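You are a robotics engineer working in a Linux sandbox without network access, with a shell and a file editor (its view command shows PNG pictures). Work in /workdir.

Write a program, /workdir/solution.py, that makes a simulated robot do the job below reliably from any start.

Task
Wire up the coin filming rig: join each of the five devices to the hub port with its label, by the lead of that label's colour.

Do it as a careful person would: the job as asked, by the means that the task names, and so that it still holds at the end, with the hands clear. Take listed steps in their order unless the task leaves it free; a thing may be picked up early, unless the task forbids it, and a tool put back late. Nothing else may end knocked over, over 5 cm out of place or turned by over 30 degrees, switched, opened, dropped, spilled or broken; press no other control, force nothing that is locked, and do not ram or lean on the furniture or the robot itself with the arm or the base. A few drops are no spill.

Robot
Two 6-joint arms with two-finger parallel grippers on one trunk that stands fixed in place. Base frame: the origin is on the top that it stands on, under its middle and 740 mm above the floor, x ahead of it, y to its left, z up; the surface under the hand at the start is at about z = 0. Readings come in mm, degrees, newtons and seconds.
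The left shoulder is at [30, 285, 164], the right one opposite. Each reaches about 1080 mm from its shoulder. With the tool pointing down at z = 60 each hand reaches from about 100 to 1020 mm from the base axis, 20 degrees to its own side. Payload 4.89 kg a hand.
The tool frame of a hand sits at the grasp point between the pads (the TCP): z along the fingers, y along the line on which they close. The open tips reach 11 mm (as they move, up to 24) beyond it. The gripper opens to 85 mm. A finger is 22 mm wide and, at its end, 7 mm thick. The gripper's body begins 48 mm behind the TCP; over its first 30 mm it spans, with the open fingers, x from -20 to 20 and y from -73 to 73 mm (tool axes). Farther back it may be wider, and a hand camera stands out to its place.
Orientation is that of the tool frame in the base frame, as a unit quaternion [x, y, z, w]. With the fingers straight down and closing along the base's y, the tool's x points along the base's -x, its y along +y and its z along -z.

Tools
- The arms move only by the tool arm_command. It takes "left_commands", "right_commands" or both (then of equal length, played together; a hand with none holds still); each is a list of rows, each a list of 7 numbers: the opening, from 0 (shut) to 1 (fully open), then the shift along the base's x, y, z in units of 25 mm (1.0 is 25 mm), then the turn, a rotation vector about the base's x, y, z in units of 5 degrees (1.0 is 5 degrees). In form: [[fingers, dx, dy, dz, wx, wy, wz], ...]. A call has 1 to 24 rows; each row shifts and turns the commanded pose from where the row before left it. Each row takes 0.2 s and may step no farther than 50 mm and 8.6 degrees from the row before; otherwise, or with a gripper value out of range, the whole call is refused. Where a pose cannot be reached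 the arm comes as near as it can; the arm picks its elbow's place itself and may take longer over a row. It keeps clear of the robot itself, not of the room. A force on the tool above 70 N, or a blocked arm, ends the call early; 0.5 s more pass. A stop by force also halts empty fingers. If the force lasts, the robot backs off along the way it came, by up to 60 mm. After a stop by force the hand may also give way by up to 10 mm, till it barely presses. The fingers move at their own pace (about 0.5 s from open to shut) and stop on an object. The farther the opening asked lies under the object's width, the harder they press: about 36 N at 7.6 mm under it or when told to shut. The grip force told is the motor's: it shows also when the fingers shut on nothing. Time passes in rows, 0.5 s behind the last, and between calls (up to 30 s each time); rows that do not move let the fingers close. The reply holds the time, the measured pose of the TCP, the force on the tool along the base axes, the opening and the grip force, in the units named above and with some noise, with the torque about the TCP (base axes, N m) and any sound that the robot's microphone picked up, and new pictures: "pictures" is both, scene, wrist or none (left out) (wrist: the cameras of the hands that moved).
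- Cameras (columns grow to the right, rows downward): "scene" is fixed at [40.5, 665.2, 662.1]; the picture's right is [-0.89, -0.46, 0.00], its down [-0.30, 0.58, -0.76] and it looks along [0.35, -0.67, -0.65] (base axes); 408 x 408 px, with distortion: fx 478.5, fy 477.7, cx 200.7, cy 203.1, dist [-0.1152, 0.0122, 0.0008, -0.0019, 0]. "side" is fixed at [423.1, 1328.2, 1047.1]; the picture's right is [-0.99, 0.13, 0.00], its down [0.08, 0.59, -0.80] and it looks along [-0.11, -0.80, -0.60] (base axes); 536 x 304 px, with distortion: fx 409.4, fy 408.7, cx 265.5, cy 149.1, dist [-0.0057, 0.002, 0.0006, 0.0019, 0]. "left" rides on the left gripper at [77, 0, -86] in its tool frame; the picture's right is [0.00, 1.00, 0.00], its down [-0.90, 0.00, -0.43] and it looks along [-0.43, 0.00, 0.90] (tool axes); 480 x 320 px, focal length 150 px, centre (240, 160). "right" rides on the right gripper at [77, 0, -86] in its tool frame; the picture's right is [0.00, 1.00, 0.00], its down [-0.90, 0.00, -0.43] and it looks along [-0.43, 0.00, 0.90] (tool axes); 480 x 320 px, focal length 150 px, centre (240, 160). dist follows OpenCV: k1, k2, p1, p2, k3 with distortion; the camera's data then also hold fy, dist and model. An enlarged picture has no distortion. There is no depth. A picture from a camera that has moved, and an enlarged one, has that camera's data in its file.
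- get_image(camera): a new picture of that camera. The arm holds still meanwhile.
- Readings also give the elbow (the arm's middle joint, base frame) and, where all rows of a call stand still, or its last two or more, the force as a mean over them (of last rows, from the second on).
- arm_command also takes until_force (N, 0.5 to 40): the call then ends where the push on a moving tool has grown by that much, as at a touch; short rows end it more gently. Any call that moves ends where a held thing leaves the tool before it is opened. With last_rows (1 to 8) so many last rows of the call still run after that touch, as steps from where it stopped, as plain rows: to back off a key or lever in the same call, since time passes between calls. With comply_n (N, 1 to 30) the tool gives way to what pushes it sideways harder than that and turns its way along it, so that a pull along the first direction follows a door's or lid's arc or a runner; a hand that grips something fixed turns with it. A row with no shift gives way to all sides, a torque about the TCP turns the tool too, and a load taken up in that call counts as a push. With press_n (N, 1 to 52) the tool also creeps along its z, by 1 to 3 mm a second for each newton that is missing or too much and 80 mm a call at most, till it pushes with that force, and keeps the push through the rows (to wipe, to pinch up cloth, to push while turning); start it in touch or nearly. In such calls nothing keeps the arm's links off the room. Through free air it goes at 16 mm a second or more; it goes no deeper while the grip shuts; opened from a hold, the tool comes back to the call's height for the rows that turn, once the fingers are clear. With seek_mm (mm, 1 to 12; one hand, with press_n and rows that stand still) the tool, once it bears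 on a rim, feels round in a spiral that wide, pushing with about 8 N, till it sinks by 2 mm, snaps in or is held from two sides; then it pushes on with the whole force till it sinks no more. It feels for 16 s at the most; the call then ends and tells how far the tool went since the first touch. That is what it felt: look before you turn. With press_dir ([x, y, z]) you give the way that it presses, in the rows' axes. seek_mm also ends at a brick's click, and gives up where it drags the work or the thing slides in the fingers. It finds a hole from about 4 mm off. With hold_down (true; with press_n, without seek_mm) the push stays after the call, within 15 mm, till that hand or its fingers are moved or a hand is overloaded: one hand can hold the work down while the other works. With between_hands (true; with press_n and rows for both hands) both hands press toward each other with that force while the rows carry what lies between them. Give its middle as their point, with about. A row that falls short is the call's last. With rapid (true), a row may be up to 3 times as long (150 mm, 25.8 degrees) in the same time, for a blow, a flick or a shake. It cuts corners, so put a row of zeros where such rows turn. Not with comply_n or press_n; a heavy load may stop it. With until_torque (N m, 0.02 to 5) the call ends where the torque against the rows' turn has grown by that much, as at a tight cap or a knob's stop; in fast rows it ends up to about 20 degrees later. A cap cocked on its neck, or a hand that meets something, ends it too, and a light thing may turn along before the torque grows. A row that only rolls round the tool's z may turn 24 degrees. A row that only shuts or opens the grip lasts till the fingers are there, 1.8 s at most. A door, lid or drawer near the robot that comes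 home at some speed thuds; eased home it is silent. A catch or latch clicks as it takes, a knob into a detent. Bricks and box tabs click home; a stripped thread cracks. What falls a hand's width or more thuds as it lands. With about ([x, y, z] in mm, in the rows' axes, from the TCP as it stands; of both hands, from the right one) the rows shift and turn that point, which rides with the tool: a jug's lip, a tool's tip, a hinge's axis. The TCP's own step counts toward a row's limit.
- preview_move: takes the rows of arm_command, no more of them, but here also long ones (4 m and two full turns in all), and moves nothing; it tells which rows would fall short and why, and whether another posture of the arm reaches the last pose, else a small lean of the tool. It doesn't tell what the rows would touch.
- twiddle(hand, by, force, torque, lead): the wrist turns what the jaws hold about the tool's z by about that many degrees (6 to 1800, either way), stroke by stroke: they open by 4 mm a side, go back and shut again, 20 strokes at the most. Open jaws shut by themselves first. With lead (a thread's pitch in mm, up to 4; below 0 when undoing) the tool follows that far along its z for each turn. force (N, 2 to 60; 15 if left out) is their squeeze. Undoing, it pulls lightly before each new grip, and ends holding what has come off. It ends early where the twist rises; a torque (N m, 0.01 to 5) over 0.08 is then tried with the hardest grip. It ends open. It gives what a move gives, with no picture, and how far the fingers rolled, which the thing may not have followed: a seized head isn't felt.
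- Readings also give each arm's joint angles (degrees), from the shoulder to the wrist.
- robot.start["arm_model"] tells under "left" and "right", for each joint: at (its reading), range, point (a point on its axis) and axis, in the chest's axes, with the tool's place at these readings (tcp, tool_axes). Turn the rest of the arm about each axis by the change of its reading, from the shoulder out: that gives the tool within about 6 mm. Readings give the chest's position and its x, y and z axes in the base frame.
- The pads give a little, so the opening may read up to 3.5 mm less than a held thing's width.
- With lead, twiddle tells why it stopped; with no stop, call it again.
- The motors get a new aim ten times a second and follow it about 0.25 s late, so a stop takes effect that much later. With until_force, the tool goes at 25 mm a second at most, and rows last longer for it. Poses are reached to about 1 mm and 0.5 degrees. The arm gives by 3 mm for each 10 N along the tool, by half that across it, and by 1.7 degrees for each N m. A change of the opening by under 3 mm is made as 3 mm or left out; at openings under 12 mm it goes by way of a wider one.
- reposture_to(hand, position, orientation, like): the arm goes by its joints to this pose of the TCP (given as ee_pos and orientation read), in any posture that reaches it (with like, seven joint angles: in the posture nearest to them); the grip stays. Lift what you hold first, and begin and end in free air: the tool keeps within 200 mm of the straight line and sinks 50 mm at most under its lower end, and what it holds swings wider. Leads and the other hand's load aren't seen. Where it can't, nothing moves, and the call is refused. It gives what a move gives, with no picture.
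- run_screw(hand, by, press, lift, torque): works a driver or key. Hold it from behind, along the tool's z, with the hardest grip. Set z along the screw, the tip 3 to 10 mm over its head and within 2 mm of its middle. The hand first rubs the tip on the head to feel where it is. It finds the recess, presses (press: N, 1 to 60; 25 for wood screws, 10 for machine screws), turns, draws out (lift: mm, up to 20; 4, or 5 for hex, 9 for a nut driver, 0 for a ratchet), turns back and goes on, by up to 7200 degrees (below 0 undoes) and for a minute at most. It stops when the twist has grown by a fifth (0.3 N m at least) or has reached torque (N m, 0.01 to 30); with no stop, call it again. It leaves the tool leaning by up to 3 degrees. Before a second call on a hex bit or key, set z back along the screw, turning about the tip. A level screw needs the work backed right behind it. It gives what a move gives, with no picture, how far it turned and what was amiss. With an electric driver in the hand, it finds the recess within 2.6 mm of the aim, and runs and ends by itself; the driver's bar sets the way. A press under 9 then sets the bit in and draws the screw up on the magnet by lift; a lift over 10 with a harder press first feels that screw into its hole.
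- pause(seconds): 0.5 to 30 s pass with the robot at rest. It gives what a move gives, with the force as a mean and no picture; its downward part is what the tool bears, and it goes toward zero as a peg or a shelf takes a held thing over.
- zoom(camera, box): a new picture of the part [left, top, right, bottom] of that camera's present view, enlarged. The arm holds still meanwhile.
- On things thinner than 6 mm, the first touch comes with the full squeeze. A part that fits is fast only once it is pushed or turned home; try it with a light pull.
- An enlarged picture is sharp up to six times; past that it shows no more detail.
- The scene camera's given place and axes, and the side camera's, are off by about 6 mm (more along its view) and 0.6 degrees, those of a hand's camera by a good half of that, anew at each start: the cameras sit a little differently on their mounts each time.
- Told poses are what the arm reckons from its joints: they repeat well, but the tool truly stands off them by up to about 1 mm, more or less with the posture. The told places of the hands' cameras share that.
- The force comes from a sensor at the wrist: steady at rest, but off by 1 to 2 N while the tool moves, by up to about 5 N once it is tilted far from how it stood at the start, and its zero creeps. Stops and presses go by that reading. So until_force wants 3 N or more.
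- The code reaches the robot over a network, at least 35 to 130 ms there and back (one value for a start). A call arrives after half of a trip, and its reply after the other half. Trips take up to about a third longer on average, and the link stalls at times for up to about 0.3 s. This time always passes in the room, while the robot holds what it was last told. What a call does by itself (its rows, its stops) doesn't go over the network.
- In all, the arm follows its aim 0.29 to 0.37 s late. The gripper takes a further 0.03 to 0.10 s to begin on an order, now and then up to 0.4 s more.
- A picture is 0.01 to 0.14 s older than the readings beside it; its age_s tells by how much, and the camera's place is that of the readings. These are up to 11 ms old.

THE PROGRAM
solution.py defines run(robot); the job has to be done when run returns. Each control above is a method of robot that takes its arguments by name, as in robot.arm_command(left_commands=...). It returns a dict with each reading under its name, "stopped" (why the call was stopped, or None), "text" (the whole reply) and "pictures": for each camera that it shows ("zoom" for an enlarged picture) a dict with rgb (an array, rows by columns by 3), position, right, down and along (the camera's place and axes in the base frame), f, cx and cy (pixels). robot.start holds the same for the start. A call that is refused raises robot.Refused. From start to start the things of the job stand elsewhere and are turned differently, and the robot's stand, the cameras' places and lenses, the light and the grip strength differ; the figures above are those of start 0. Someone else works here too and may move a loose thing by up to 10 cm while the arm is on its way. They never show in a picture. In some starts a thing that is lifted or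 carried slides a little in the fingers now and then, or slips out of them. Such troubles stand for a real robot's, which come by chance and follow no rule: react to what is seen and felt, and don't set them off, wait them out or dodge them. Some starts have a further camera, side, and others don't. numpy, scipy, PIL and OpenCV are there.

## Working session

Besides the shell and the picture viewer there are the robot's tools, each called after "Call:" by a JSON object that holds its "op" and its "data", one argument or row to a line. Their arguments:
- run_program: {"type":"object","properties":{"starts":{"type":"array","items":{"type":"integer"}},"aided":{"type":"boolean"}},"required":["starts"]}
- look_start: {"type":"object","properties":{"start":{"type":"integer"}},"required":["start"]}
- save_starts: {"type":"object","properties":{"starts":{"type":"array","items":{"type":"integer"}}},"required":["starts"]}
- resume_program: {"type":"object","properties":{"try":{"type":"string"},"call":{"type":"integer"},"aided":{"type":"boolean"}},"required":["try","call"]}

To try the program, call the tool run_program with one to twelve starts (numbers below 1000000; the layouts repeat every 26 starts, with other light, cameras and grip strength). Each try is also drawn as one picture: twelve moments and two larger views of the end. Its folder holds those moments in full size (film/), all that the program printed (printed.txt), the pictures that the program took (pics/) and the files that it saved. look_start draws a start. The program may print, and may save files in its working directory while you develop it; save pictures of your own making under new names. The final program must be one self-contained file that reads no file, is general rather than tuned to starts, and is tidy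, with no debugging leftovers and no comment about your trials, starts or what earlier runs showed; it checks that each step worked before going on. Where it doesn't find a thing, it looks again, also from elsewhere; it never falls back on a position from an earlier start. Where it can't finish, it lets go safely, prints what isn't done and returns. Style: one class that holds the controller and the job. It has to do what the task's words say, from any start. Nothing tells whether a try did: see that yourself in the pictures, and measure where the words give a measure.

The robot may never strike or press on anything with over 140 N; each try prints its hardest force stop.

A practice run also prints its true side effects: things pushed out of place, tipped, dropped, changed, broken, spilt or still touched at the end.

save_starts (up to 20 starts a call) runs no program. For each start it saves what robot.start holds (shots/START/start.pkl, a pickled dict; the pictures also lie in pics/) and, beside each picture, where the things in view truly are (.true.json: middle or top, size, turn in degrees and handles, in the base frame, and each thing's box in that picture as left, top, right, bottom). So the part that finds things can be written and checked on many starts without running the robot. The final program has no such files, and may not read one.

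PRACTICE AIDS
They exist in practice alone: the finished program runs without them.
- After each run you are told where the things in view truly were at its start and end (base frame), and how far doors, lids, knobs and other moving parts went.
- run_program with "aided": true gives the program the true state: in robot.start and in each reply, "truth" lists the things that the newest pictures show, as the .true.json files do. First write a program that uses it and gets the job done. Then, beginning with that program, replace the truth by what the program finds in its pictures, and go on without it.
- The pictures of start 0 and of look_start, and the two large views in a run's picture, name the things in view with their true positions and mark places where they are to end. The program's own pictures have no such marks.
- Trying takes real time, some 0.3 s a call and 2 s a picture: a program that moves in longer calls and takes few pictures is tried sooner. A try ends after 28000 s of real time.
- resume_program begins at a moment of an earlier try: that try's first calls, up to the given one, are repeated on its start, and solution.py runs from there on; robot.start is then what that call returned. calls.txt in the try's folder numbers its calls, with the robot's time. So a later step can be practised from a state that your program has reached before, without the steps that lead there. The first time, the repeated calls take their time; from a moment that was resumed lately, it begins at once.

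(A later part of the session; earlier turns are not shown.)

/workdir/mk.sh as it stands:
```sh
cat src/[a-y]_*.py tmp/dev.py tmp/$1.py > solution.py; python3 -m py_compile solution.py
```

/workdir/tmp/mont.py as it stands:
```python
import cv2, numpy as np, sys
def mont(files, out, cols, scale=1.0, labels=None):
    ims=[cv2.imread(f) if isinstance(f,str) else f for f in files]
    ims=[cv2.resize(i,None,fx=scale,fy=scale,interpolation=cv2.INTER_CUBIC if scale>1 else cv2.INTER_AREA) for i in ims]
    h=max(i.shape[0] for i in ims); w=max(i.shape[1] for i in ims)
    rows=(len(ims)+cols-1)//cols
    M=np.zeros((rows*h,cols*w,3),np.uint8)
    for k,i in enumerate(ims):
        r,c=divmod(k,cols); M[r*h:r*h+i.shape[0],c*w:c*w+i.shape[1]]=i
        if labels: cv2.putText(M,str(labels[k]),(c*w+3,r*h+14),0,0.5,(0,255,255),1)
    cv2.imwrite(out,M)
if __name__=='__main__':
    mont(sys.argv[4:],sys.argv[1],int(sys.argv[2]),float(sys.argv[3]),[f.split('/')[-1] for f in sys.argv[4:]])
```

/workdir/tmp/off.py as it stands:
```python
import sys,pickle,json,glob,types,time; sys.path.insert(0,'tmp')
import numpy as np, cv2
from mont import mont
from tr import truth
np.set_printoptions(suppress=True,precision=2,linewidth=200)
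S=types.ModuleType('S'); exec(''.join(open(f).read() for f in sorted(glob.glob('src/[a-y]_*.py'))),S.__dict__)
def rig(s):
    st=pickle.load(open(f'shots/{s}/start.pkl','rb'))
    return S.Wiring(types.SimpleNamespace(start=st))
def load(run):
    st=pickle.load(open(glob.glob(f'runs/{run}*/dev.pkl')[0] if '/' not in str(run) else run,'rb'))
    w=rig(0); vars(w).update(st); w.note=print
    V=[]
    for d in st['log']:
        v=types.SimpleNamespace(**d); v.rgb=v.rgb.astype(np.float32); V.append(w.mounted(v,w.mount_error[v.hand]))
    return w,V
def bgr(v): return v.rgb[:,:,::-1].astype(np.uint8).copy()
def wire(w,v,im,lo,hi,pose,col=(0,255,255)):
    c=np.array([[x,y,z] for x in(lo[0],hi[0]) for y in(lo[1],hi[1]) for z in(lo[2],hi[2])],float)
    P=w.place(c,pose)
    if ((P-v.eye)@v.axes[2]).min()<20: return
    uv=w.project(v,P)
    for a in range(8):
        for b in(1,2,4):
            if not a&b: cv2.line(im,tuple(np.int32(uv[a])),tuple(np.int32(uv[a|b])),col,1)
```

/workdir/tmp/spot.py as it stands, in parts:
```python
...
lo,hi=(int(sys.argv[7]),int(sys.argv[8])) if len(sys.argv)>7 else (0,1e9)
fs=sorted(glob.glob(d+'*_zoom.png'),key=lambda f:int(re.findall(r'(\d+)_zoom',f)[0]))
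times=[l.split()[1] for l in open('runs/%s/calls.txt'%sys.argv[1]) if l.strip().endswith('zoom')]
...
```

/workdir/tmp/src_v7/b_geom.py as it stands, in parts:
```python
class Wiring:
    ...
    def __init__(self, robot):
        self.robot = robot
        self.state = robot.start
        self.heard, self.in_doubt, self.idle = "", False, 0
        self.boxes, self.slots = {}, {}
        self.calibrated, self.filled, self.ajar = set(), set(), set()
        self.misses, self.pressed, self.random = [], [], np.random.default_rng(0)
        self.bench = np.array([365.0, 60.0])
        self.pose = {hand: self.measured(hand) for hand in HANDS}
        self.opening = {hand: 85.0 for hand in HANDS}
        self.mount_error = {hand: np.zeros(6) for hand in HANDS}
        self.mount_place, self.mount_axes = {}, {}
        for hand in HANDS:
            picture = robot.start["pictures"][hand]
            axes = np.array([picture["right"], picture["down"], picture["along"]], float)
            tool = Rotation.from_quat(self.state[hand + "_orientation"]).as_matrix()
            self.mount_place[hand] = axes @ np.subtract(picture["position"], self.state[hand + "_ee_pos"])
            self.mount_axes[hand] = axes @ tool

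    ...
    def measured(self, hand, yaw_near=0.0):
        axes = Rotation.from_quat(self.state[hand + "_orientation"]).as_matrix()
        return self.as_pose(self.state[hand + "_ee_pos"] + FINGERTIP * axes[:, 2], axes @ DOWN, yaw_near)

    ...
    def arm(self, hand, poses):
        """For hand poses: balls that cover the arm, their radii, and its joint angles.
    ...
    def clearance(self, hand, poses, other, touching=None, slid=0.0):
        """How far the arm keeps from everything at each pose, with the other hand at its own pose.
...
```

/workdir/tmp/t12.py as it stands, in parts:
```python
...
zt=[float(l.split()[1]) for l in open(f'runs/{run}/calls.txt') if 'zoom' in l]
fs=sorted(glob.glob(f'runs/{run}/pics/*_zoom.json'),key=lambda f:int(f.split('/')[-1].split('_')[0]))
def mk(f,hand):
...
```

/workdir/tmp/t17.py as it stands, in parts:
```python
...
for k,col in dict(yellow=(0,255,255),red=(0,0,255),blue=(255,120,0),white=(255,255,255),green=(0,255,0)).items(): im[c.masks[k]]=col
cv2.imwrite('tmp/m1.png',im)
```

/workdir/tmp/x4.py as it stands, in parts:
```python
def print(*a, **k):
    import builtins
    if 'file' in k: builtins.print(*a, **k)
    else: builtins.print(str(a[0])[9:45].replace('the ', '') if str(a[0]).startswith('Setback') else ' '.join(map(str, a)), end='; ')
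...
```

Call:
{"op": "run_program", "data": {
  "starts": [332,333,334,335,336,337,340,342,345,348,349,350]
}}

```text
start 332: the program ran to its end; ended at 632 s after 447 calls; force stops 0; side effects: none; picture: runs/045_start332/film.png
truly, at the start (base frame, mm): yellow lead middle [302.0, 152.0, 3.0]; yellow plug middle [213.0, 243.0, 6.0], turned 31.0 degrees; yellow plug middle [252.0, 269.0, 6.0], turned 33.0 degrees; red lead middle [334.0, 65.0, 5.0]; red plug middle [288.0, 190.0, 6.0], turned 14.0 degrees; red plug middle [330.0, 191.0, 6.0], turned 14.0 degrees; blue lead middle [259.0, -57.0, 3.0]; blue plug middle [184.0, -159.0, 6.0], turned 153.0 degrees; blue plug middle [224.0, -182.0, 6.0], turned 156.0 degrees; white lead middle [325.0, -212.0, 3.0]; white plug middle [283.0, -332.0, 6.0], turned 171.0 degrees; white plug middle [328.0, -339.0, 6.0], turned 171.0 degrees; green lead middle [217.0, -228.0, 3.0]; green plug middle [156.0, -343.0, 6.0], turned 163.0 degrees; green plug middle [200.0, -357.0, 6.0], turned 162.0 degrees; video microscope middle [465.0, 120.0, 105.0], turned -90.0 degrees
truly, at the end (base frame, mm): yellow lead middle [320.0, 167.0, 22.0]; yellow plug middle [392.0, 322.0, 26.0], turned -57.0 degrees; yellow plug middle [403.0, 36.0, 26.0], turned -91.0 degrees; red lead middle [291.0, 107.0, 12.0]; red plug middle [403.0, 219.0, 26.0], turned -89.0 degrees; red plug middle [405.0, -2.0, 26.0], turned -90.0 degrees; blue lead middle [303.0, 46.0, 16.0]; blue plug middle [402.0, -40.0, 26.0], turned -90.0 degrees; blue plug middle [402.0, 120.0, 26.0], turned -90.0 degrees; white lead middle [300.0, -148.0, 12.0]; white plug middle [402.0, -230.0, 26.0], turned -91.0 degrees; white plug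 middle [402.0, -78.0, 26.0], turned -90.0 degrees; green lead middle [296.0, -247.0, 12.0]; green plug middle [404.0, -377.0, 26.0], turned -90.0 degrees; green plug middle [404.0, -116.0, 26.0], turned -90.0 degrees; ring light middle [445.0, 356.0, 126.0], turned -57.0 degrees
Setback: the fingers have not closed on the green lead as they should.

start 333: the program ran to its end; ended at 840 s after 588 calls; force stops 0; side effects: none; picture: runs/045_start333/film.png
truly, at the start (base frame, mm): yellow lead middle [209.0, 247.0, 4.0]; yellow plug middle [200.0, 359.0, 6.0], turned -5.0 degrees; yellow plug middle [245.0, 355.0, 6.0], turned -5.0 degrees; red lead middle [260.0, 57.0, 3.0]; red plug middle [225.0, 183.0, 6.0], turned 3.0 degrees; red plug middle [275.0, 187.0, 6.0], turned 4.0 degrees; blue lead middle [158.0, -24.0, 3.0]; blue plug middle [209.0, -142.0, 6.0], turned -146.0 degrees; blue plug middle [247.0, -115.0, 7.0], turned -145.0 degrees; white lead middle [274.0, -127.0, 3.0]; white plug middle [325.0, -244.0, 6.0], turned -146.0 degrees; white plug middle [363.0, -218.0, 6.0], turned -146.0 degrees; microphone middle [465.0, 220.0, 96.0], turned -90.0 degrees; video microscope middle [441.0, 120.0, 105.0], turned -87.0 degrees; ring light middle [465.0, 320.0, 126.0], turned -90.0 degrees; video camera middle [438.0, -372.0, 110.0], turned -83.0 degrees
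truly, at the end (base frame, mm): yellow lead middle [314.0, 186.0, 12.0]; yellow plug middle [403.0, 320.0, 26.0], turned -90.0 degrees; yellow plug middle [403.0, 36.0, 26.0], turned -91.0 degrees; red lead middle [290.0, 110.0, 10.0]; red plug middle [405.0, 220.0, 26.0], turned -90.0 degrees; red plug middle [405.0, -2.0, 26.0], turned -90.0 degrees; blue lead middle [282.0, 41.0, 12.0]; blue plug middle [402.0, -40.0, 26.0], turned -90.0 degrees; blue plug middle [402.0, 121.0, 26.0], turned -88.0 degrees; white lead middle [284.0, -157.0, 10.0]; white plug middle [402.0, -230.0, 26.0], turned -90.0 degrees; white plug middle [402.0, -78.0, 26.0], turned -89.0 degrees; green lead middle [294.0, -246.0, 12.0]; green plug middle [402.0, -370.0, 25.0], turned -84.0 degrees; green plug middle [404.0, -116.0, 26.0], turned -90.0 degrees; video camera middle [464.0, -366.0, 110.0], turned -87.0 degrees
Setback: the right arm was stopped on its way (None).
Setback: the blue plug does not go into the hub.

start 334: the program ran to its end; ended at 794 s after 504 calls; force stops 0; side effects: none; picture: runs/045_start334/film.png
truly, at the start (base frame, mm): yellow lead middle [177.0, 175.0, 4.0]; yellow plug middle [94.0, 272.0, 6.0], turned 33.0 degrees; yellow plug middle [133.0, 295.0, 6.0], turned 26.0 degrees; red lead middle [329.0, 132.0, 4.0]; red plug middle [318.0, 257.0, 6.0], turned -9.0 degrees; red plug middle [354.0, 262.0, 6.0], turned -3.0 degrees; blue lead middle [242.0, 93.0, 4.0]; blue plug middle [154.0, -2.0, 6.0], turned 147.0 degrees; blue plug middle [194.0, -24.0, 6.0], turned 151.0 degrees; white lead middle [305.0, -192.0, 3.0]; white plug middle [272.0, -316.0, 6.0], turned 176.0 degrees; white plug middle [318.0, -319.0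, 6.0], turned 176.0 degrees; green lead middle [239.0, -324.0, 3.0]; green plug middle [263.0, -449.0, 6.0], turned -164.0 degrees; green plug middle [307.0, -436.0, 6.0], turned -164.0 degrees; microphone middle [465.0, 220.0, 96.0], turned -90.0 degrees
truly, at the end (base frame, mm): yellow lead middle [301.0, 166.0, 14.0]; yellow plug middle [401.0, 319.0, 26.0], turned -89.0 degrees; yellow plug middle [402.0, 36.0, 26.0], turned -91.0 degrees; red lead middle [299.0, 125.0, 10.0]; red plug middle [403.0, 219.0, 26.0], turned -89.0 degrees; red plug middle [404.0, -2.0, 26.0], turned -91.0 degrees; blue lead middle [288.0, 57.0, 18.0]; blue plug middle [402.0, -40.0, 26.0], turned -91.0 degrees; blue plug middle [402.0, 120.0, 26.0], turned -89.0 degrees; white lead middle [317.0, -140.0, 23.0]; white plug middle [400.0, -237.0, 26.0], turned -88.0 degrees; white plug middle [401.0, -78.0, 26.0], turned -90.0 degrees; green lead middle [294.0, -246.0, 13.0]; green plug middle [404.0, -370.0, 26.0], turned -90.0 degrees; green plug middle [403.0, -116.0, 26.0], turned -90.0 degrees; video camera middle [466.0, -370.0, 110.0], turned -90.0 degrees
Setback: the right arm was stopped on its way (None).
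Setback: the right arm was stopped on its way (None).

start 335: the program ran to its end; ended at 598 s after 419 calls; force stops 0; side effects: none; picture: runs/045_start335/film.png
truly, at the start (base frame, mm): yellow lead middle [235.0, 297.0, 3.0]; yellow plug middle [240.0, 425.0, 6.0], turned -13.0 degrees; yellow plug middle [285.0, 415.0, 6.0], turned -13.0 degrees; red lead middle [399.0, 81.0, 41.0]; red plug middle [317.0, 164.0, 6.0], turned 39.0 degrees; red plug middle [353.0, 193.0, 6.0], turned 39.0 degrees; blue lead middle [250.0, -34.0, 3.0]; blue plug middle [198.0, -151.0, 6.0], turned 167.0 degrees; blue plug middle [243.0, -161.0, 6.0], turned 167.0 degrees; white lead middle [289.0, -105.0, 3.0]; white plug middle [283.0, -234.0, 6.0], turned -144.0 degrees; white plug middle [321.0, -207.0, 6.0], turned -144.0 degrees; green lead middle [311.0, -324.0, 3.0]; green plug middle [322.0, -425.0, 6.0], turned 161.0 degrees; green plug middle [365.0, -440.0, 6.0], turned 161.0 degrees; video camera middle [465.0, -370.0, 110.0], turned -90.0 degrees
truly, at the end (base frame, mm): yellow lead middle [301.0, 178.0, 12.0]; yellow plug middle [403.0, 320.0, 26.0], turned -90.0 degrees; yellow plug middle [403.0, 36.0, 26.0], turned -91.0 degrees; red lead middle [334.0, 94.0, 17.0]; red plug middle [405.0, 219.0, 26.0], turned -89.0 degrees; red plug middle [405.0, -2.0, 26.0], turned -90.0 degrees; blue lead middle [282.0, 40.0, 12.0]; blue plug middle [403.0, -40.0, 26.0], turned -90.0 degrees; blue plug middle [402.0, 120.0, 25.0], turned -90.0 degrees; white lead middle [290.0, -124.0, 11.0]; white plug middle [402.0, -230.0, 26.0], turned -90.0 degrees; white plug middle [402.0, -78.0, 26.0], turned -90.0 degrees; green lead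 middle [298.0, -256.0, 12.0]; green plug middle [404.0, -370.0, 26.0], turned -90.0 degrees; green plug middle [404.0, -116.0, 26.0], turned -90.0 degrees; ring light middle [466.0, 320.0, 126.0], turned -90.0 degrees

start 336: the program ran to its end; ended at 723 s after 523 calls; force stops 0; side effects: none; picture: runs/045_start336/film.png
truly, at the start (base frame, mm): yellow lead middle [199.0, 203.0, 3.0]; yellow plug middle [138.0, 315.0, 6.0], turned 18.0 degrees; yellow plug middle [181.0, 330.0, 6.0], turned 18.0 degrees; red lead middle [267.0, 62.0, 3.0]; red plug middle [293.0, 189.0, 6.0], turned -22.0 degrees; red plug middle [336.0, 172.0, 6.0], turned -22.0 degrees; blue lead middle [99.0, 92.0, 3.0]; blue plug middle [139.0, -30.0, 6.0], turned -151.0 degrees; blue plug middle [180.0, -8.0, 6.0], turned -151.0 degrees; white lead middle [320.0, -146.0, 3.0]; white plug middle [331.0, -273.0, 6.0], turned -164.0 degrees; white plug middle [376.0, -261.0, 6.0], turned -164.0 degrees; green lead middle [321.0, -358.0, 3.0]; green plug middle [305.0, -466.0, 6.0], turned 153.0 degrees; green plug middle [346.0, -487.0, 6.0], turned 153.0 degrees; preview monitor middle [465.0, -230.0, 91.0], turned -90.0 degrees
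truly, at the end (base frame, mm): yellow lead middle [302.0, 179.0, 12.0]; yellow plug middle [403.0, 320.0, 26.0], turned -90.0 degrees; yellow plug middle [403.0, 36.0, 26.0], turned -91.0 degrees; red lead middle [292.0, 103.0, 11.0]; red plug middle [405.0, 220.0, 26.0], turned -90.0 degrees; red plug middle [405.0, -2.0, 26.0], turned -90.0 degrees; blue lead middle [280.0, 42.0, 13.0]; blue plug middle [403.0, -40.0, 26.0], turned -90.0 degrees; blue plug middle [399.0, 120.0, 26.0], turned -91.0 degrees; white lead middle [282.0, -152.0, 12.0]; white plug middle [402.0, -230.0, 26.0], turned -90.0 degrees; white plug middle [402.0, -78.0, 26.0], turned -90.0 degrees; green lead middle [333.0, -249.0, 16.0]; green plug middle [400.0, -370.0, 26.0], turned -85.0 degrees; green plug middle [404.0, -116.0, 26.0], turned -90.0 degrees; video camera middle [462.0, -364.0, 110.0], turned -84.0 degrees
Setback: the right arm was stopped on its way (None).
Setback: the right arm was stopped on its way (stopped in row 1 (right hand): the force on the tool changed by as much as was asked; the commanded pose now lies on the row's line, as far along as the tool got).

start 337: the program ran to its end; ended at 727 s after 513 calls; force stops 0; side effects: none; picture: runs/045_start337/film.png
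truly, at the start (base frame, mm): yellow lead middle [236.0, 186.0, 4.0]; yellow plug middle [203.0, 310.0, 6.0], turned 4.0 degrees; yellow plug middle [249.0, 313.0, 6.0], turned 5.0 degrees; red lead middle [349.0, 52.0, 3.0]; red plug middle [316.0, 177.0, 6.0], turned 5.0 degrees; red plug middle [361.0, 181.0, 6.0], turned 5.0 degrees; blue lead middle [199.0, 78.0, 3.0]; blue plug middle [148.0, -39.0, 6.0], turned 167.0 degrees; blue plug middle [193.0, -50.0, 6.0], turned 167.0 degrees; white lead middle [351.0, -138.0, 3.0]; white plug middle [323.0, -254.0, 6.0], turned 163.0 degrees; white plug middle [367.0, -268.0, 6.0], turned 163.0 degrees; green lead middle [253.0, -334.0, 3.0]; green plug middle [221.0, -460.0, 6.0], turned 176.0 degrees; green plug middle [267.0, -463.0, 6.0], turned 176.0 degrees; video camera middle [443.0, -374.0, 110.0], turned -103.0 degrees
truly, at the end (base frame, mm): yellow lead middle [301.0, 183.0, 13.0]; yellow plug middle [402.0, 329.0, 26.0], turned -86.0 degrees; yellow plug middle [400.0, 37.0, 27.0], turned -94.0 degrees; red lead middle [367.0, 71.0, 15.0]; red plug middle [405.0, 220.0, 26.0], turned -89.0 degrees; red plug middle [405.0, -2.0, 26.0], turned -90.0 degrees; blue lead middle [282.0, 42.0, 11.0]; blue plug middle [402.0, -40.0, 25.0], turned -91.0 degrees; blue plug middle [402.0, 120.0, 26.0], turned -90.0 degrees; white lead middle [292.0, -190.0, 13.0]; white plug middle [403.0, -230.0, 26.0], turned -90.0 degrees; white plug middle [402.0, -79.0, 26.0], turned -90.0 degrees; green lead middle [291.0, -229.0, 12.0]; green plug middle [397.0, -368.0, 26.0], turned -103.0 degrees; green plug middle [404.0, -117.0, 26.0], turned -90.0 degrees; video camera middle [458.0, -381.0, 110.0], turned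 -101.0 degrees

start 340: the program ran to its end; ended at 1490 s after 1301 calls; force stops 0; side effects: none; picture: runs/045_start340/film.png
truly, at the start (base frame, mm): yellow lead middle [163.0, 199.0, 3.0]; yellow plug middle [105.0, 312.0, 6.0], turned 17.0 degrees; yellow plug middle [149.0, 326.0, 6.0], turned 17.0 degrees; red lead middle [370.0, 79.0, 3.0]; red plug middle [317.0, 211.0, 6.0], turned 10.0 degrees; red plug middle [370.0, 195.0, 6.0], turned 24.0 degrees; blue lead middle [106.0, 107.0, 3.0]; blue plug middle [140.0, -16.0, 6.0], turned -154.0 degrees; blue plug middle [181.0, 4.0, 6.0], turned -154.0 degrees; white lead middle [361.0, -43.0, 4.0]; white plug middle [305.0, -163.0, 6.0], turned 168.0 degrees; white plug middle [359.0, -168.0, 6.0], turned 161.0 degrees; green lead middle [230.0, -275.0, 3.0]; green plug middle [176.0, -393.0, 6.0], turned 166.0 degrees; green plug middle [221.0, -405.0, 6.0], turned 166.0 degrees; video camera middle [465.0, -320.0, 110.0], turned -90.0 degrees
truly, at the end (base frame, mm): yellow lead middle [302.0, 229.0, 13.0]; yellow plug middle [402.0, 370.0, 26.0], turned -90.0 degrees; yellow plug middle [402.0, 85.0, 26.0], turned -91.0 degrees; red lead middle [351.0, 112.0, 11.0]; red plug middle [405.0, 270.0, 26.0], turned 91.0 degrees; red plug middle [404.0, 46.0, 26.0], turned -89.0 degrees; blue lead middle [286.0, 100.0, 11.0]; blue plug middle [402.0, 9.0, 26.0], turned -90.0 degrees; blue plug middle [402.0, 170.0, 26.0], turned -90.0 degrees; white lead middle [330.0, -69.0, 10.0]; white plug middle [400.0, -180.0, 25.0], turned -91.0 degrees; white plug middle [402.0, -30.0, 26.0], turned -89.0 degrees; green lead middle [295.0, -184.0, 13.0]; green plug middle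 [404.0, -320.0, 26.0], turned -91.0 degrees; green plug middle [404.0, -67.0, 26.0], turned -90.0 degrees; video camera middle [466.0, -320.0, 110.0], turned -90.0 degrees
Setback: something lies beside the white lead.
Setback: the white plug is not as it was seen.
Setback: the fingers have not closed on the white lead as they should.
Setback: the right arm was stopped on its way (stopped in row 6 (right hand): the force on the tool changed by as much as was asked; the commanded pose now lies on the row's line, as far along as the tool got).
Setback: the white lead lies out of reach.
Setback: the right arm was stopped on its way (stopped in row 3 (right hand): the force on the tool changed by as much as was asked; the commanded pose now lies on the row's line, as far along as the tool got).
Setback: the right arm was stopped on its way (stopped in row 2 (right hand): the force on the tool changed by as much as was asked; the commanded pose now lies on the row's line, as far along as the tool got).
Setback: the right arm was stopped on its way (stopped in row 3 (right hand): the force on the tool changed by as much as was asked; the commanded pose now lies on the row's line, as far along as the tool got).
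Setback: the right arm was stopped on its way (stopped in row 4 (right hand): the force on the tool changed by as much as was asked; the commanded pose now lies on the row's line, as far along as the tool got).
Setback: the right arm was stopped on its way (stopped in row 2 (right hand): the force on the tool changed by as much as was asked; the commanded pose now lies on the row's line, as far along as the tool got).
Setback: the right arm was stopped on its way (stopped in row 2 (right hand): the force on the tool changed by as much as was asked; the commanded pose now lies on the row's line, as far along as the tool got).
Setback: the white plug is not as it was seen.

start 342: the program ran to its end; ended at 573 s after 407 calls; force stops 0; side effects: none; picture: runs/045_start342/film.png
truly, at the start (base frame, mm): yellow lead middle [303.0, 198.0, 3.0]; yellow plug middle [283.0, 296.0, 6.0], turned 37.0 degrees; yellow plug middle [320.0, 324.0, 6.0], turned 37.0 degrees; red lead middle [281.0, 9.0, 3.0]; red plug middle [315.0, 135.0, 6.0], turned -25.0 degrees; red plug middle [356.0, 116.0, 6.0], turned -25.0 degrees; blue lead middle [179.0, 8.0, 3.0]; blue plug middle [204.0, -117.0, 6.0], turned -158.0 degrees; blue plug middle [246.0, -101.0, 6.0], turned -157.0 degrees; white lead middle [364.0, -114.0, 3.0]; white plug middle [294.0, -218.0, 6.0], turned 151.0 degrees; white plug middle [335.0, -240.0, 6.0], turned 151.0 degrees; green lead middle [248.0, -371.0, 3.0]; green plug middle [231.0, -499.0, 6.0], turned -177.0 degrees; green plug middle [277.0, -497.0, 6.0], turned -177.0 degrees; video microscope middle [465.0, 120.0, 105.0], turned -90.0 degrees
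truly, at the end (base frame, mm): yellow lead middle [305.0, 188.0, 12.0]; yellow plug middle [400.0, 329.0, 26.0], turned -86.0 degrees; yellow plug middle [403.0, 36.0, 26.0], turned -91.0 degrees; red lead middle [291.0, 110.0, 10.0]; red plug middle [405.0, 220.0, 26.0], turned -89.0 degrees; red plug middle [405.0, -2.0, 26.0], turned -90.0 degrees; blue lead middle [282.0, 39.0, 13.0]; blue plug middle [402.0, -40.0, 26.0], turned -90.0 degrees; blue plug middle [402.0, 120.0, 26.0], turned -90.0 degrees; white lead middle [346.0, -101.0, 27.0]; white plug middle [402.0, -230.0, 26.0], turned -91.0 degrees; white plug middle [402.0, -78.0, 26.0], turned -90.0 degrees; green lead middle [300.0, -254.0, 16.0]; green plug middle [402.0, -377.0, 26.0], turned -86.0 degrees; green plug middle [404.0, -116.0, 26.0], turned -90.0 degrees; video camera middle [463.0, -373.0, 110.0], turned -86.0 degrees

start 345: the program ran to its end; ended at 868 s after 691 calls; force stops 0; side effects: none; picture: runs/045_start345/film.png
truly, at the start (base frame, mm): yellow lead middle [232.0, 229.0, 3.0]; yellow plug middle [181.0, 346.0, 6.0], turned 13.0 degrees; yellow plug middle [226.0, 357.0, 6.0], turned 13.0 degrees; red lead middle [365.0, 57.0, 3.0]; red plug middle [322.0, 172.0, 6.0], turned 23.0 degrees; red plug middle [364.0, 190.0, 6.0], turned 23.0 degrees; blue lead middle [251.0, 4.0, 3.0]; blue plug middle [226.0, -121.0, 6.0], turned 179.0 degrees; blue plug middle [272.0, -122.0, 6.0], turned 179.0 degrees; white lead middle [353.0, -242.0, 3.0]; white plug middle [327.0, -367.0, 6.0], turned 179.0 degrees; white plug middle [373.0, -368.0, 6.0], turned 179.0 degrees; green lead middle [255.0, -375.0, 3.0]; green plug middle [259.0, -505.0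, 6.0], turned -168.0 degrees; green plug middle [304.0, -495.0, 6.0], turned -168.0 degrees; preview monitor middle [465.0, -230.0, 91.0], turned -90.0 degrees
truly, at the end (base frame, mm): yellow lead middle [298.0, 177.0, 14.0]; yellow plug middle [400.0, 321.0, 26.0], turned -83.0 degrees; yellow plug middle [402.0, 38.0, 26.0], turned -93.0 degrees; red lead middle [301.0, 113.0, 13.0]; red plug middle [405.0, 219.0, 26.0], turned -89.0 degrees; red plug middle [405.0, -1.0, 26.0], turned -91.0 degrees; blue lead middle [285.0, 32.0, 8.0]; blue plug middle [402.0, -40.0, 25.0], turned -89.0 degrees; blue plug middle [402.0, 120.0, 26.0], turned -90.0 degrees; white lead middle [334.0, -127.0, 12.0]; white plug middle [402.0, -230.0, 26.0], turned -90.0 degrees; white plug middle [402.0, -78.0, 26.0], turned -88.0 degrees; green lead middle [297.0, -245.0, 13.0]; green plug middle [404.0, -374.0, 26.0], turned -91.0 degrees; green plug middle [404.0, -116.0, 26.0], turned -89.0 degrees; ring light middle [463.0, 327.0, 126.0], turned -86.0 degrees
Setback: something lies beside the red lead.
Setback: something lies beside the red lead.
Setback: something lies beside the red lead.

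start 348: the program ran to its end; ended at 600 s after 387 calls; force stops 0; side effects: none; picture: runs/045_start348/film.png
truly, at the start (base frame, mm): yellow lead middle [286.0, 322.0, 3.0]; yellow plug middle [299.0, 406.0, 6.0], turned 31.0 degrees; yellow plug middle [339.0, 430.0, 6.0], turned 31.0 degrees; red lead middle [368.0, 203.0, 4.0]; red plug middle [292.0, 293.0, 6.0], turned 29.0 degrees; red plug middle [332.0, 315.0, 6.0], turned 29.0 degrees; blue lead middle [269.0, 98.0, 3.0]; blue plug middle [188.0, 0.0, 6.0], turned 151.0 degrees; blue plug middle [228.0, -23.0, 6.0], turned 151.0 degrees; white lead middle [358.0, -113.0, 3.0]; white plug middle [331.0, -238.0, 6.0], turned 178.0 degrees; white plug middle [377.0, -240.0, 6.0], turned 178.0 degrees; green lead middle [85.0, -198.0, 3.0]; green plug middle [136.0, -318.0, 6.0], turned -146.0 degrees; green plug middle [174.0, -292.0, 6.0], turned -146.0 degrees; preview monitor middle [465.0, -130.0, 91.0], turned -90.0 degrees
truly, at the end (base frame, mm): yellow lead middle [312.0, 291.0, 13.0]; yellow plug middle [403.0, 430.0, 26.0], turned -89.0 degrees; yellow plug middle [403.0, 136.0, 26.0], turned -90.0 degrees; red lead middle [303.0, 193.0, 9.0]; red plug middle [405.0, 320.0, 26.0], turned -90.0 degrees; red plug middle [405.0, 98.0, 26.0], turned -91.0 degrees; blue lead middle [288.0, 134.0, 13.0]; blue plug middle [402.0, 60.0, 26.0], turned -90.0 degrees; blue plug middle [402.0, 220.0, 26.0], turned -90.0 degrees; white lead middle [304.0, -43.0, 14.0]; white plug middle [402.0, -130.0, 26.0], turned -90.0 degrees; white plug middle [402.0, 22.0, 26.0], turned -90.0 degrees; green lead middle [296.0, -144.0, 12.0]; green plug middle [405.0, -270.0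, 26.0], turned -90.0 degrees; green plug middle [404.0, -16.0, 26.0], turned -90.0 degrees; video camera middle [466.0, -270.0, 110.0], turned -90.0 degrees

start 349: the program ran to its end; ended at 993 s after 799 calls; force stops 0; side effects: none; picture: runs/045_start349/film.png
truly, at the start (base frame, mm): yellow lead middle [151.0, 248.0, 3.0]; yellow plug middle [206.0, 363.0, 6.0], turned -36.0 degrees; yellow plug middle [244.0, 336.0, 6.0], turned -36.0 degrees; red lead middle [321.0, 22.0, 3.0]; red plug middle [334.0, 153.0, 6.0], turned -21.0 degrees; red plug middle [378.0, 136.0, 6.0], turned -10.0 degrees; blue lead middle [178.0, -40.0, 3.0]; blue plug middle [184.0, -168.0, 6.0], turned -167.0 degrees; blue plug middle [229.0, -157.0, 6.0], turned -167.0 degrees; white lead middle [314.0, -92.0, 3.0]; white plug middle [292.0, -227.0, 6.0], turned -178.0 degrees; white plug middle [338.0, -205.0, 6.0], turned 171.0 degrees; green lead middle [207.0, -228.0, 25.0]; green plug middle [208.0, -337.0, 6.0], turned -155.0 degrees; green plug middle [250.0, -318.0, 6.0], turned -155.0 degrees; video microscope middle [465.0, 120.0, 105.0], turned -90.0 degrees
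truly, at the end (base frame, mm): yellow lead middle [278.0, 165.0, 12.0]; yellow plug middle [349.0, 323.0, 26.0], turned -79.0 degrees; yellow plug middle [403.0, 36.0, 26.0], turned -90.0 degrees; red lead middle [316.0, 75.0, 22.0]; red plug middle [405.0, 220.0, 26.0], turned -89.0 degrees; red plug middle [405.0, -2.0, 26.0], turned -92.0 degrees; blue lead middle [301.0, 43.0, 34.0]; blue plug middle [402.0, -40.0, 26.0], turned -90.0 degrees; blue plug middle [402.0, 120.0, 26.0], turned -90.0 degrees; white lead middle [324.0, -85.0, 15.0]; white plug middle [402.0, -229.0, 26.0], turned -91.0 degrees; white plug middle [402.0, -78.0, 26.0], turned -89.0 degrees; green lead middle [322.0, -250.0, 27.0]; green plug middle [405.0, -370.0, 26.0], turned -90.0 degrees; green plug middle [405.0, -116.0, 26.0], turned -90.0 degrees; ring light middle [411.0, 334.0, 126.0], turned -79.0 degrees
Setback: the left arm was stopped on its way (stopped in row 7 (left hand): the force on the tool changed by as much as was asked; the commanded pose now lies on the row's line, as far along as the tool got).
Setback: the left arm was stopped on its way (stopped in row 5 (left hand): the force on the tool changed by as much as was asked; the commanded pose now lies on the row's line, as far along as the tool got).
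Setback: the red lead is not as it was seen.
Setback: the left arm was stopped on its way (stopped in row 2 (left hand): the force on the tool changed by as much as was asked; the commanded pose now lies on the row's line, as far along as the tool got).

start 350: the program ran to its end; ended at 566 s after 412 calls; force stops 0; side effects: none; picture: runs/045_start350/film.png
truly, at the start (base frame, mm): yellow lead middle [104.0, 75.0, 4.0]; yellow plug middle [108.0, 203.0, 6.0], turned -12.0 degrees; yellow plug middle [161.0, 190.0, 6.0], turned -8.0 degrees; red lead middle [378.0, 108.0, 3.0]; red plug middle [319.0, 213.0, 6.0], turned 36.0 degrees; red plug middle [357.0, 240.0, 6.0], turned 36.0 degrees; blue lead middle [132.0, 60.0, 4.0]; blue plug middle [150.0, -76.0, 6.0], turned -159.0 degrees; blue plug middle [194.0, -42.0, 6.0], turned -172.0 degrees; white lead middle [360.0, -184.0, 3.0]; white plug middle [298.0, -295.0, 6.0], turned 159.0 degrees; white plug middle [341.0, -311.0, 6.0], turned 160.0 degrees; green lead middle [331.0, -377.0, 3.0]; green plug middle [299.0, -502.0, 6.0], turned 176.0 degrees; green plug middle [345.0, -506.0, 6.0], turned 176.0 degrees; video camera middle [459.0, -369.0, 110.0], turned -90.0 degrees
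truly, at the end (base frame, mm): yellow lead middle [308.0, 185.0, 8.0]; yellow plug middle [375.0, 378.0, 6.0], turned -29.0 degrees; yellow plug middle [403.0, 36.0, 26.0], turned -90.0 degrees; red lead middle [328.0, 84.0, 25.0]; red plug middle [405.0, 220.0, 26.0], turned 90.0 degrees; red plug middle [405.0, -2.0, 26.0], turned -90.0 degrees; blue lead middle [232.0, 104.0, 3.0]; blue plug middle [181.0, -12.0, 6.0], turned 167.0 degrees; blue plug middle [200.0, -16.0, 6.0], turned 159.0 degrees; white lead middle [335.0, -122.0, 14.0]; white plug middle [386.0, -235.0, 26.0], turned 90.0 degrees; white plug middle [402.0, -77.0, 26.0], turned -90.0 degrees; green lead middle [295.0, -242.0, 12.0]; green plug middle [405.0, -369.0, 26.0], turned -90.0 degrees; green plug middle [404.0, -116.0, 26.0], turned -90.0 degrees; microphone middle [466.0, 220.0, 96.0], turned -90.0 degrees
Setback: something lies beside the blue lead.
Setback: the right arm was stopped on its way (None).
Setback: the right arm was stopped on its way (None).
Setback: the right arm was stopped on its way (None).
Setback: the right arm was stopped on its way (None).
Setback: the right arm was stopped on its way (None).
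Setback: the right arm was stopped on its way (None).
Setback: the right arm was stopped on its way (None).
Setback: the right arm was stopped on its way (None).
Setback: the right arm was stopped on its way (None).
Setback: the right arm was stopped on its way (None).
Setback: the right arm was stopped on its way (None).
Setback: the right arm was stopped on its way (None).
Setback: the right arm was stopped on its way (None).
Setback: the right arm was stopped on its way (None).
Setback: the right arm was stopped on its way (None).
Setback: the right arm was stopped on its way (None).
Setback: the right arm was stopped on its way (None).
Setback: the right arm was stopped on its way (None).
Setback: the right arm was stopped on its way (None).
Setback: the right arm was stopped on its way (None).
Setback: the right arm was stopped on its way (None).
Setback: the right arm was stopped on its way (None).
Setback: the right arm was stopped on its way (None).
Setback: the right arm was stopped on its way (None).
Setback: the right arm was stopped on its way (None).
Setback: the right arm was stopped on its way (None).
Setback: the right arm was stopped on its way (None).
Setback: the right arm was stopped on its way (None).
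Setback: the right arm was stopped on its way (None).
Setback: the right arm was stopped on its way (None).
Setback: the right arm was stopped on its way (None).
Setback: the right arm was stopped on its way (None).
Setback: the right arm was stopped on its way (None).
Setback: the right arm was stopped on its way (None).
Setback: the right arm was stopped on its way (None).
Setback: the right arm was stopped on its way (None).
Setback: the right arm was stopped on its way (None).
Setback: the right arm was stopped on its way (None).
Setback: the right arm was stopped on its way (None).
Setback: the right arm was stopped on its way (None).
Setback: the right arm was stopped on its way (None).
Setback: the right arm was stopped on its way (None).
Not done: the yellow lead is not home in the ring light.
Not done: the blue lead is not home in the microscope.
Not done: the blue lead is not home in the hub.
```

```bash
cd /workdir; cat > tmp/last.py <<'EOF'
import glob,json,re,cv2,sys,numpy as np
# last.py run:x:y ... : sharpest late picture of a place
out=[]
for a in sys.argv[1:]:
    run,x,y=a.split(':'); P=np.array([float(x),float(y),26]); d=f'runs/{run}/pics/'
    fs=sorted(glob.glob(d+'*_zoom.png'),key=lambda f:int(re.findall(r'(\d+)_zoom',f)[0]))[-6:]
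    best=None
    for f in fs:
        j=json.load(open(f[:-3]+'json')); p=P-j['position']; im=cv2.imread(f)
        z=p@j['along']; u=j['cx']+j['f']*(p@j['right'])/z; v=j['cy']+j['f']*(p@j['down'])/z
        e=abs(u-im.shape[1]/2)+abs(v-im.shape[0]/2)
        if z>0 and (best is None or e<best[0]): best=(e,im,u,v,60*j['f']/z)
    e,im,u,v,r=best; s=420/(2*r)
    im=cv2.warpAffine(im,np.float32([[s,0,210-s*u],[0,s,210-s*v]]),(420,420),flags=cv2.INTER_CUBIC); cv2.putText(im,a,(5,20),0,.6,(0,255,0),2); out.append(im)
while len(out)%3: out.append(0*out[0])
cv2.imwrite('tmp/m1.png',np.vstack([np.hstack(out[k:k+3]) for k in range(0,len(out),3)]))
EOF
python3 tmp/last.py 045_start337:402:20 045_start336:402:120 045_start340:402:-180 045_start334:402:-237 045_start332:402:220 045_start334:402:220; awk '{printf "%s:%s:%s ", $1,$2,substr($4,1,1)}' runs/045_start350/calls.txt | tail -c 1500
```

```text
288:387.1:z 289:387.2:z 290:387.3:z 291:387.4:z 292:391.5:a 293:391.6:z 294:393.4:a 295:393.5:z 296:394.9:a 297:396.1:a 298:398.0:a 299:399.5:a 300:399.6:z 301:403.7:a 302:413.1:a 303:415.2:a 304:415.3:z 305:415.4:z 306:420.4:a 307:421.6:a 308:422.9:a 309:425.6:a 310:427.0:a 311:429.3:a 312:432.2:a 313:432.3:z 314:432.4:z 315:432.4:z 316:432.5:z 317:432.9:z 318:433.0:z 319:433.1:z 320:433.2:z 321:437.2:a 322:441.6:a 323:441.8:z 324:443.7:a 325:443.8:z 326:445.2:a 327:446.4:a 328:448.5:a 329:450.0:a 330:450.1:z 331:454.2:a 332:468.9:a 333:471.0:a 334:475.3:a 335:476.8:a 336:478.3:a 337:483.2:a 338:484.7:a 339:486.1:a 340:487.0:a 341:488.0:a 342:489.2:a 343:490.5:a 344:491.4:a 345:492.3:a 346:493.6:a 347:494.9:a 348:495.8:a 349:496.7:a 350:497.7:a 351:499.0:a 352:500.2:a 353:501.1:a 354:502.1:a 355:503.4:a 356:504.6:a 357:505.5:a 358:506.5:a 359:507.7:a 360:509.0:a 361:509.9:a 362:510.8:a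 363:511.8:a 364:513.1:a 365:514.4:a 366:515.3:a 367:516.2:a 368:517.5:a 369:518.8:a 370:519.7:a 371:520.7:a 372:522.0:a 373:523.2:a 374:524.1:a 375:525.1:a 376:526.1:a 377:527.3:a 378:528.6:a 379:529.5:a 380:530.5:a 381:531.8:a 382:533.0:a 383:533.9:a 384:534.9:a 385:536.1:a 386:537.4:a 387:538.3:a 388:539.2:a 389:540.2:a 390:541.4:a 391:542.7:a 392:543.6:a 393:544.6:a 394:545.9:a 395:547.1:a 396:548.0:a 397:549.0:a 398:550.3:a 399:551.5:a 400:552.4:a 401:553.4:a 402:554.7:a 403:555.9:a 404:556.8:a 405:557.8:a 406:559.1:a 407:560.6:a 408:561.5:a 409:562.4:a 410:563.7:a 411:565.0:a 412:565.8:a 
```

View /workdir/tmp/m1.png

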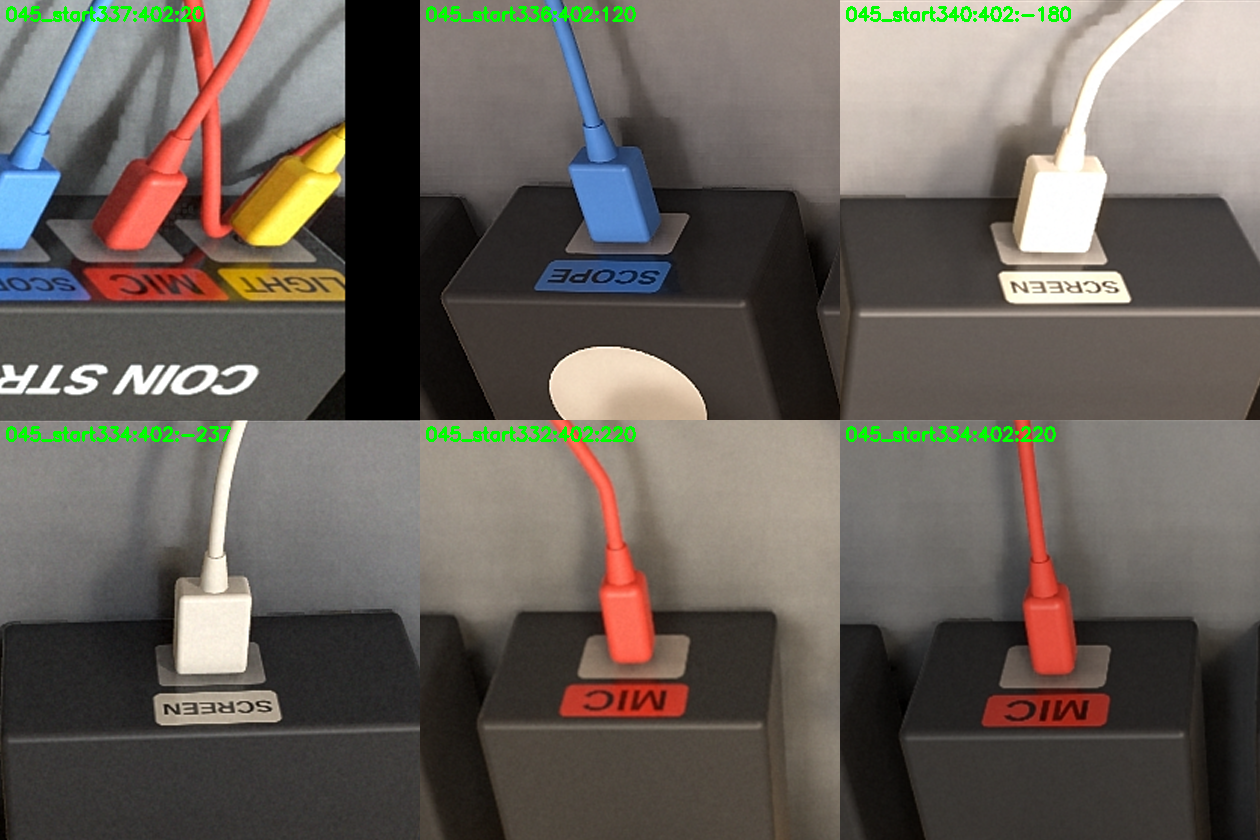

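View /workdir/runs/045_start350/film.png

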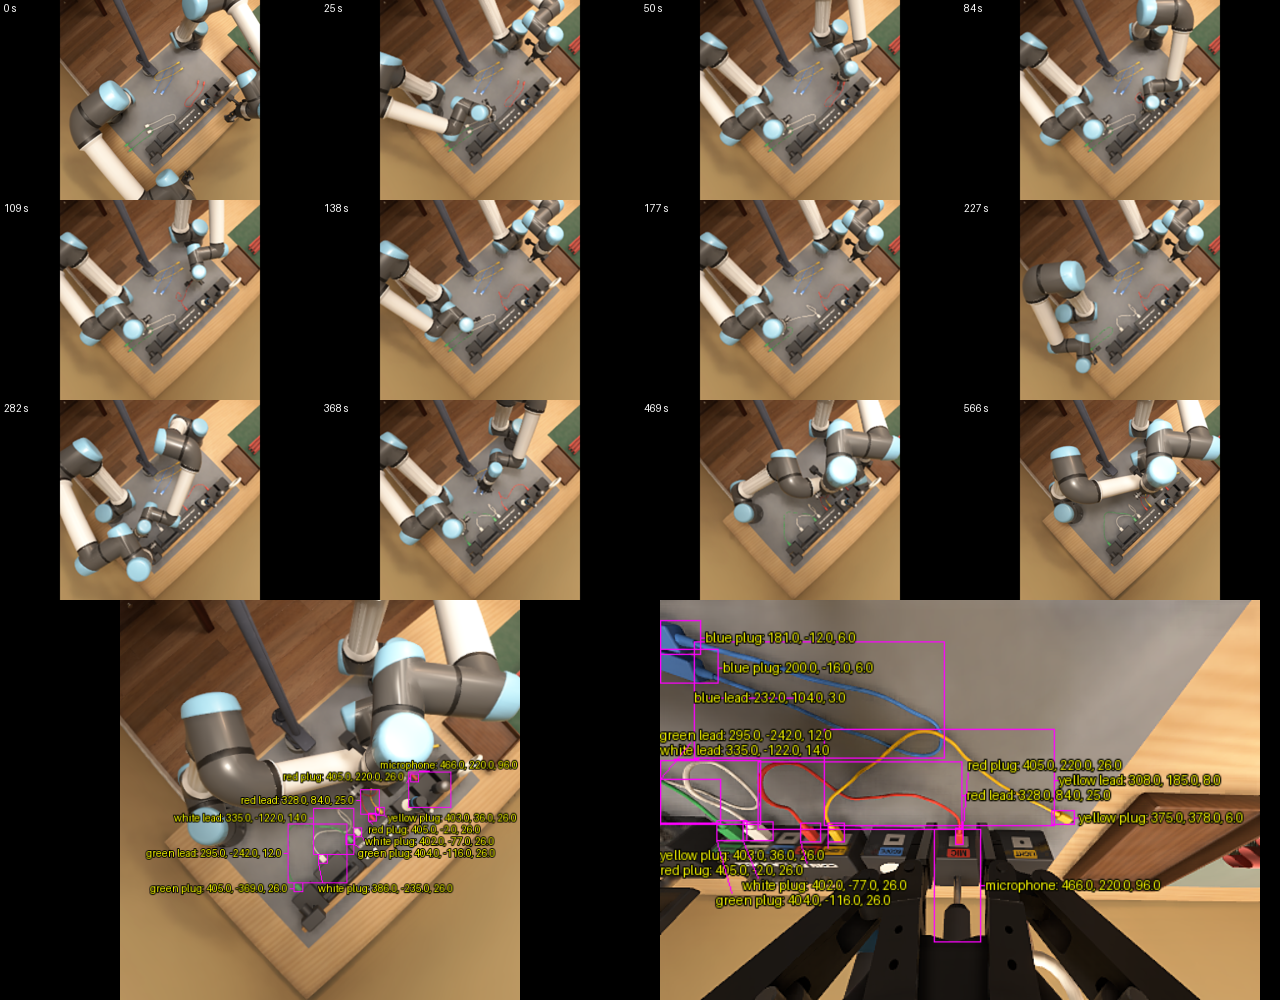

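```bash
cd /workdir && cat > tmp/x10.py <<'EOF'
def run(robot):
    import builtins
    builtins.print(robot.start['text'][:2500])
    pickle.dump({k: v for k, v in robot.start.items() if k != 'pictures'}, open('state.pkl', 'wb'))
EOF
sh mk.sh x10
```

```text
(no output)
```

Call:
{"op": "resume_program", "data": {
  "try": "045_start350",
  "call": 333
}}

```text
start 350: the program ran to its end; ended at 471 s after 0 calls; force stops 0; side effects: rig lamp lead a is still touched; picture: runs/046_start350/film.png
truly, at the start (base frame, mm): yellow lead middle [104.0, 75.0, 4.0]; yellow plug middle [108.0, 203.0, 6.0], turned -12.0 degrees; yellow plug middle [161.0, 190.0, 6.0], turned -8.0 degrees; red lead middle [378.0, 108.0, 3.0]; red plug middle [319.0, 213.0, 6.0], turned 36.0 degrees; red plug middle [357.0, 240.0, 6.0], turned 36.0 degrees; blue lead middle [132.0, 60.0, 4.0]; blue plug middle [150.0, -76.0, 6.0], turned -159.0 degrees; blue plug middle [194.0, -42.0, 6.0], turned -172.0 degrees; white lead middle [360.0, -184.0, 3.0]; white plug middle [298.0, -295.0, 6.0], turned 159.0 degrees; white plug middle [341.0, -311.0, 6.0], turned 160.0 degrees; green lead middle [331.0, -377.0, 3.0]; green plug middle [299.0, -502.0, 6.0], turned 176.0 degrees; green plug middle [345.0, -506.0, 6.0], turned 176.0 degrees; video camera middle [459.0, -369.0, 110.0], turned -90.0 degrees
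truly, at the end (base frame, mm): yellow lead middle [312.0, 204.0, 36.0]; yellow plug middle [377.0, 379.0, 84.0], turned -77.0 degrees; yellow plug middle [403.0, 36.0, 26.0], turned -90.0 degrees; red lead middle [328.0, 84.0, 25.0]; red plug middle [405.0, 220.0, 26.0], turned 90.0 degrees; red plug middle [405.0, -2.0, 26.0], turned -90.0 degrees; blue lead middle [232.0, 104.0, 3.0]; blue plug middle [181.0, -12.0, 6.0], turned 167.0 degrees; blue plug middle [200.0, -16.0, 6.0], turned 159.0 degrees; white lead middle [335.0, -122.0, 14.0]; white plug middle [386.0, -235.0, 26.0], turned 90.0 degrees; white plug middle [402.0, -77.0, 26.0], turned -90.0 degrees; green lead middle [295.0, -242.0, 12.0]; green plug middle [405.0, -369.0, 26.0], turned -90.0 degrees; green plug middle [404.0, -116.0, 26.0], turned -90.0 degrees; ring light middle [465.0, 320.0, 126.0], turned -90.0 degrees
clock: 471.0
left_ee_pos: [289.7, -18.8, 463.7]
left_orientation: [0.001, 1.0, 0.002, 0.006]
left_wrist_force: [0.5, 0.5, -0.6]
left_moment: [-0.07, 0.07, -0.02]
left_opening: 18.8
left_finger_force: 0.1
left_joint angles: [47.0, 0.3, 0.0, 72.4, 73.0, 90.7, 46.9]
left_elbow: [57.0, 413.0, 589.1]
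right_ee_pos: [366.8, 377.5, 106.8]
right_orientation: [-0.107, 0.98, 0.016, 0.168]
right_wrist_force: [-1.2, -0.7, -1.1]
right_moment: [0.06, -0.23, -0.02]
right_opening: 12.0
right_finger_force: 34.9
right_joint angles: [64.2, 51.1, 0.0, 56.3, 119.5, 105.3, 50.1]
right_elbow: [197.1, -119.2, 431.0]
right hand out of reach, approached as far as the arm can: row 1 (row 1: the arm would meet the other arm; short by 14.0 mm and 6.0 degrees)
right joints allow a turn about the tool's z of: [120.0, -220.0]
chest position: [0.0, 0.1, 163.9]
chest axes: [[1.0, 0.0, 0.0], [0.0, 1.0, 0.0], [0.0, 0.0, 1.0]]
```

```bash
cd /workdir && cat > tmp/t21.py <<'EOF'
import sys; sys.path.insert(0,'tmp')
from off import *
from scipy.spatial.distance import cdist
w,V=load('runs/044_start324/dev.pkl'); w.state=pickle.load(open('runs/046_start350/state.pkl','rb'))
P={h:w.measured(h) for h in S.HANDS}; print(P)
def gap(pr,pl):
    a,ra,ja=w.arm('right',pr); b,rb,jb=w.arm('left',pl)
    D=cdist(a[0],b[0])-ra[:,None]-rb
    for k in np.argsort(D.ravel())[:4]:
        i,j=np.unravel_index(k,D.shape); print(i,a[0][i].round(),ra[i],j,b[0][j].round(),rb[j],D[i,j].round(1))
    print(ja,jb,w.clearance('right',pr,pl))
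gap(P['right'],P['left']); gap(P['right']+[0,0,14,0,0,0],P['left'])
EOF
python3 tmp/t21.py; grep -h "SETBACK.*(None" runs/04[04]*/notes.txt | head; grep -l "SETBACK.*(None" runs/0[34]*/notes.txt
```

```text
{'left': array([289.98, -18.71, 440.1 ,  -0.11,   0.23,  -0.69]), 'right': array([374.49, 379.09,  84.54,  12.42,  -0.26, -19.43])}
39 [238. -35. 402.] 46 0 [290. -32. 452.] 11 15.0
40 [258.   7. 387.] 46 1 [290.  -6. 452.] 11 16.1
39 [238. -35. 402.] 46 1 [290.  -6. 452.] 11 20.7
40 [258.   7. 387.] 46 0 [290. -32. 452.] 11 24.8
[[ 64.25  51.1   56.25 119.44 105.32  50.16]] [[47.01  0.26 72.5  73.07 90.66 46.89]] [3.45]
40 [257.   6. 395.] 46 1 [290.  -6. 452.] 11 9.6
39 [237. -37. 408.] 46 0 [290. -32. 452.] 11 11.7
39 [237. -37. 408.] 46 1 [290.  -6. 452.] 11 18.3
40 [257.   6. 395.] 46 0 [290. -32. 452.] 11 18.4
[[ 64.25  50.44  55.33 117.87 105.32  50.16]] [[47.01  0.26 72.5  73.07 90.66 46.89]] [-0.4]
[552] SETBACK the right arm was stopped on its way (None)
[652] SETBACK the right arm was stopped on its way (None)
[492] SETBACK the right arm was stopped on its way (None)
[563] SETBACK the right arm was stopped on its way (None)
[679] SETBACK the left arm was stopped on its way (None)
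runs/030_start16/notes.txt
runs/030_start19/notes.txt
runs/040_start272/notes.txt
runs/044_start324/notes.txt
```

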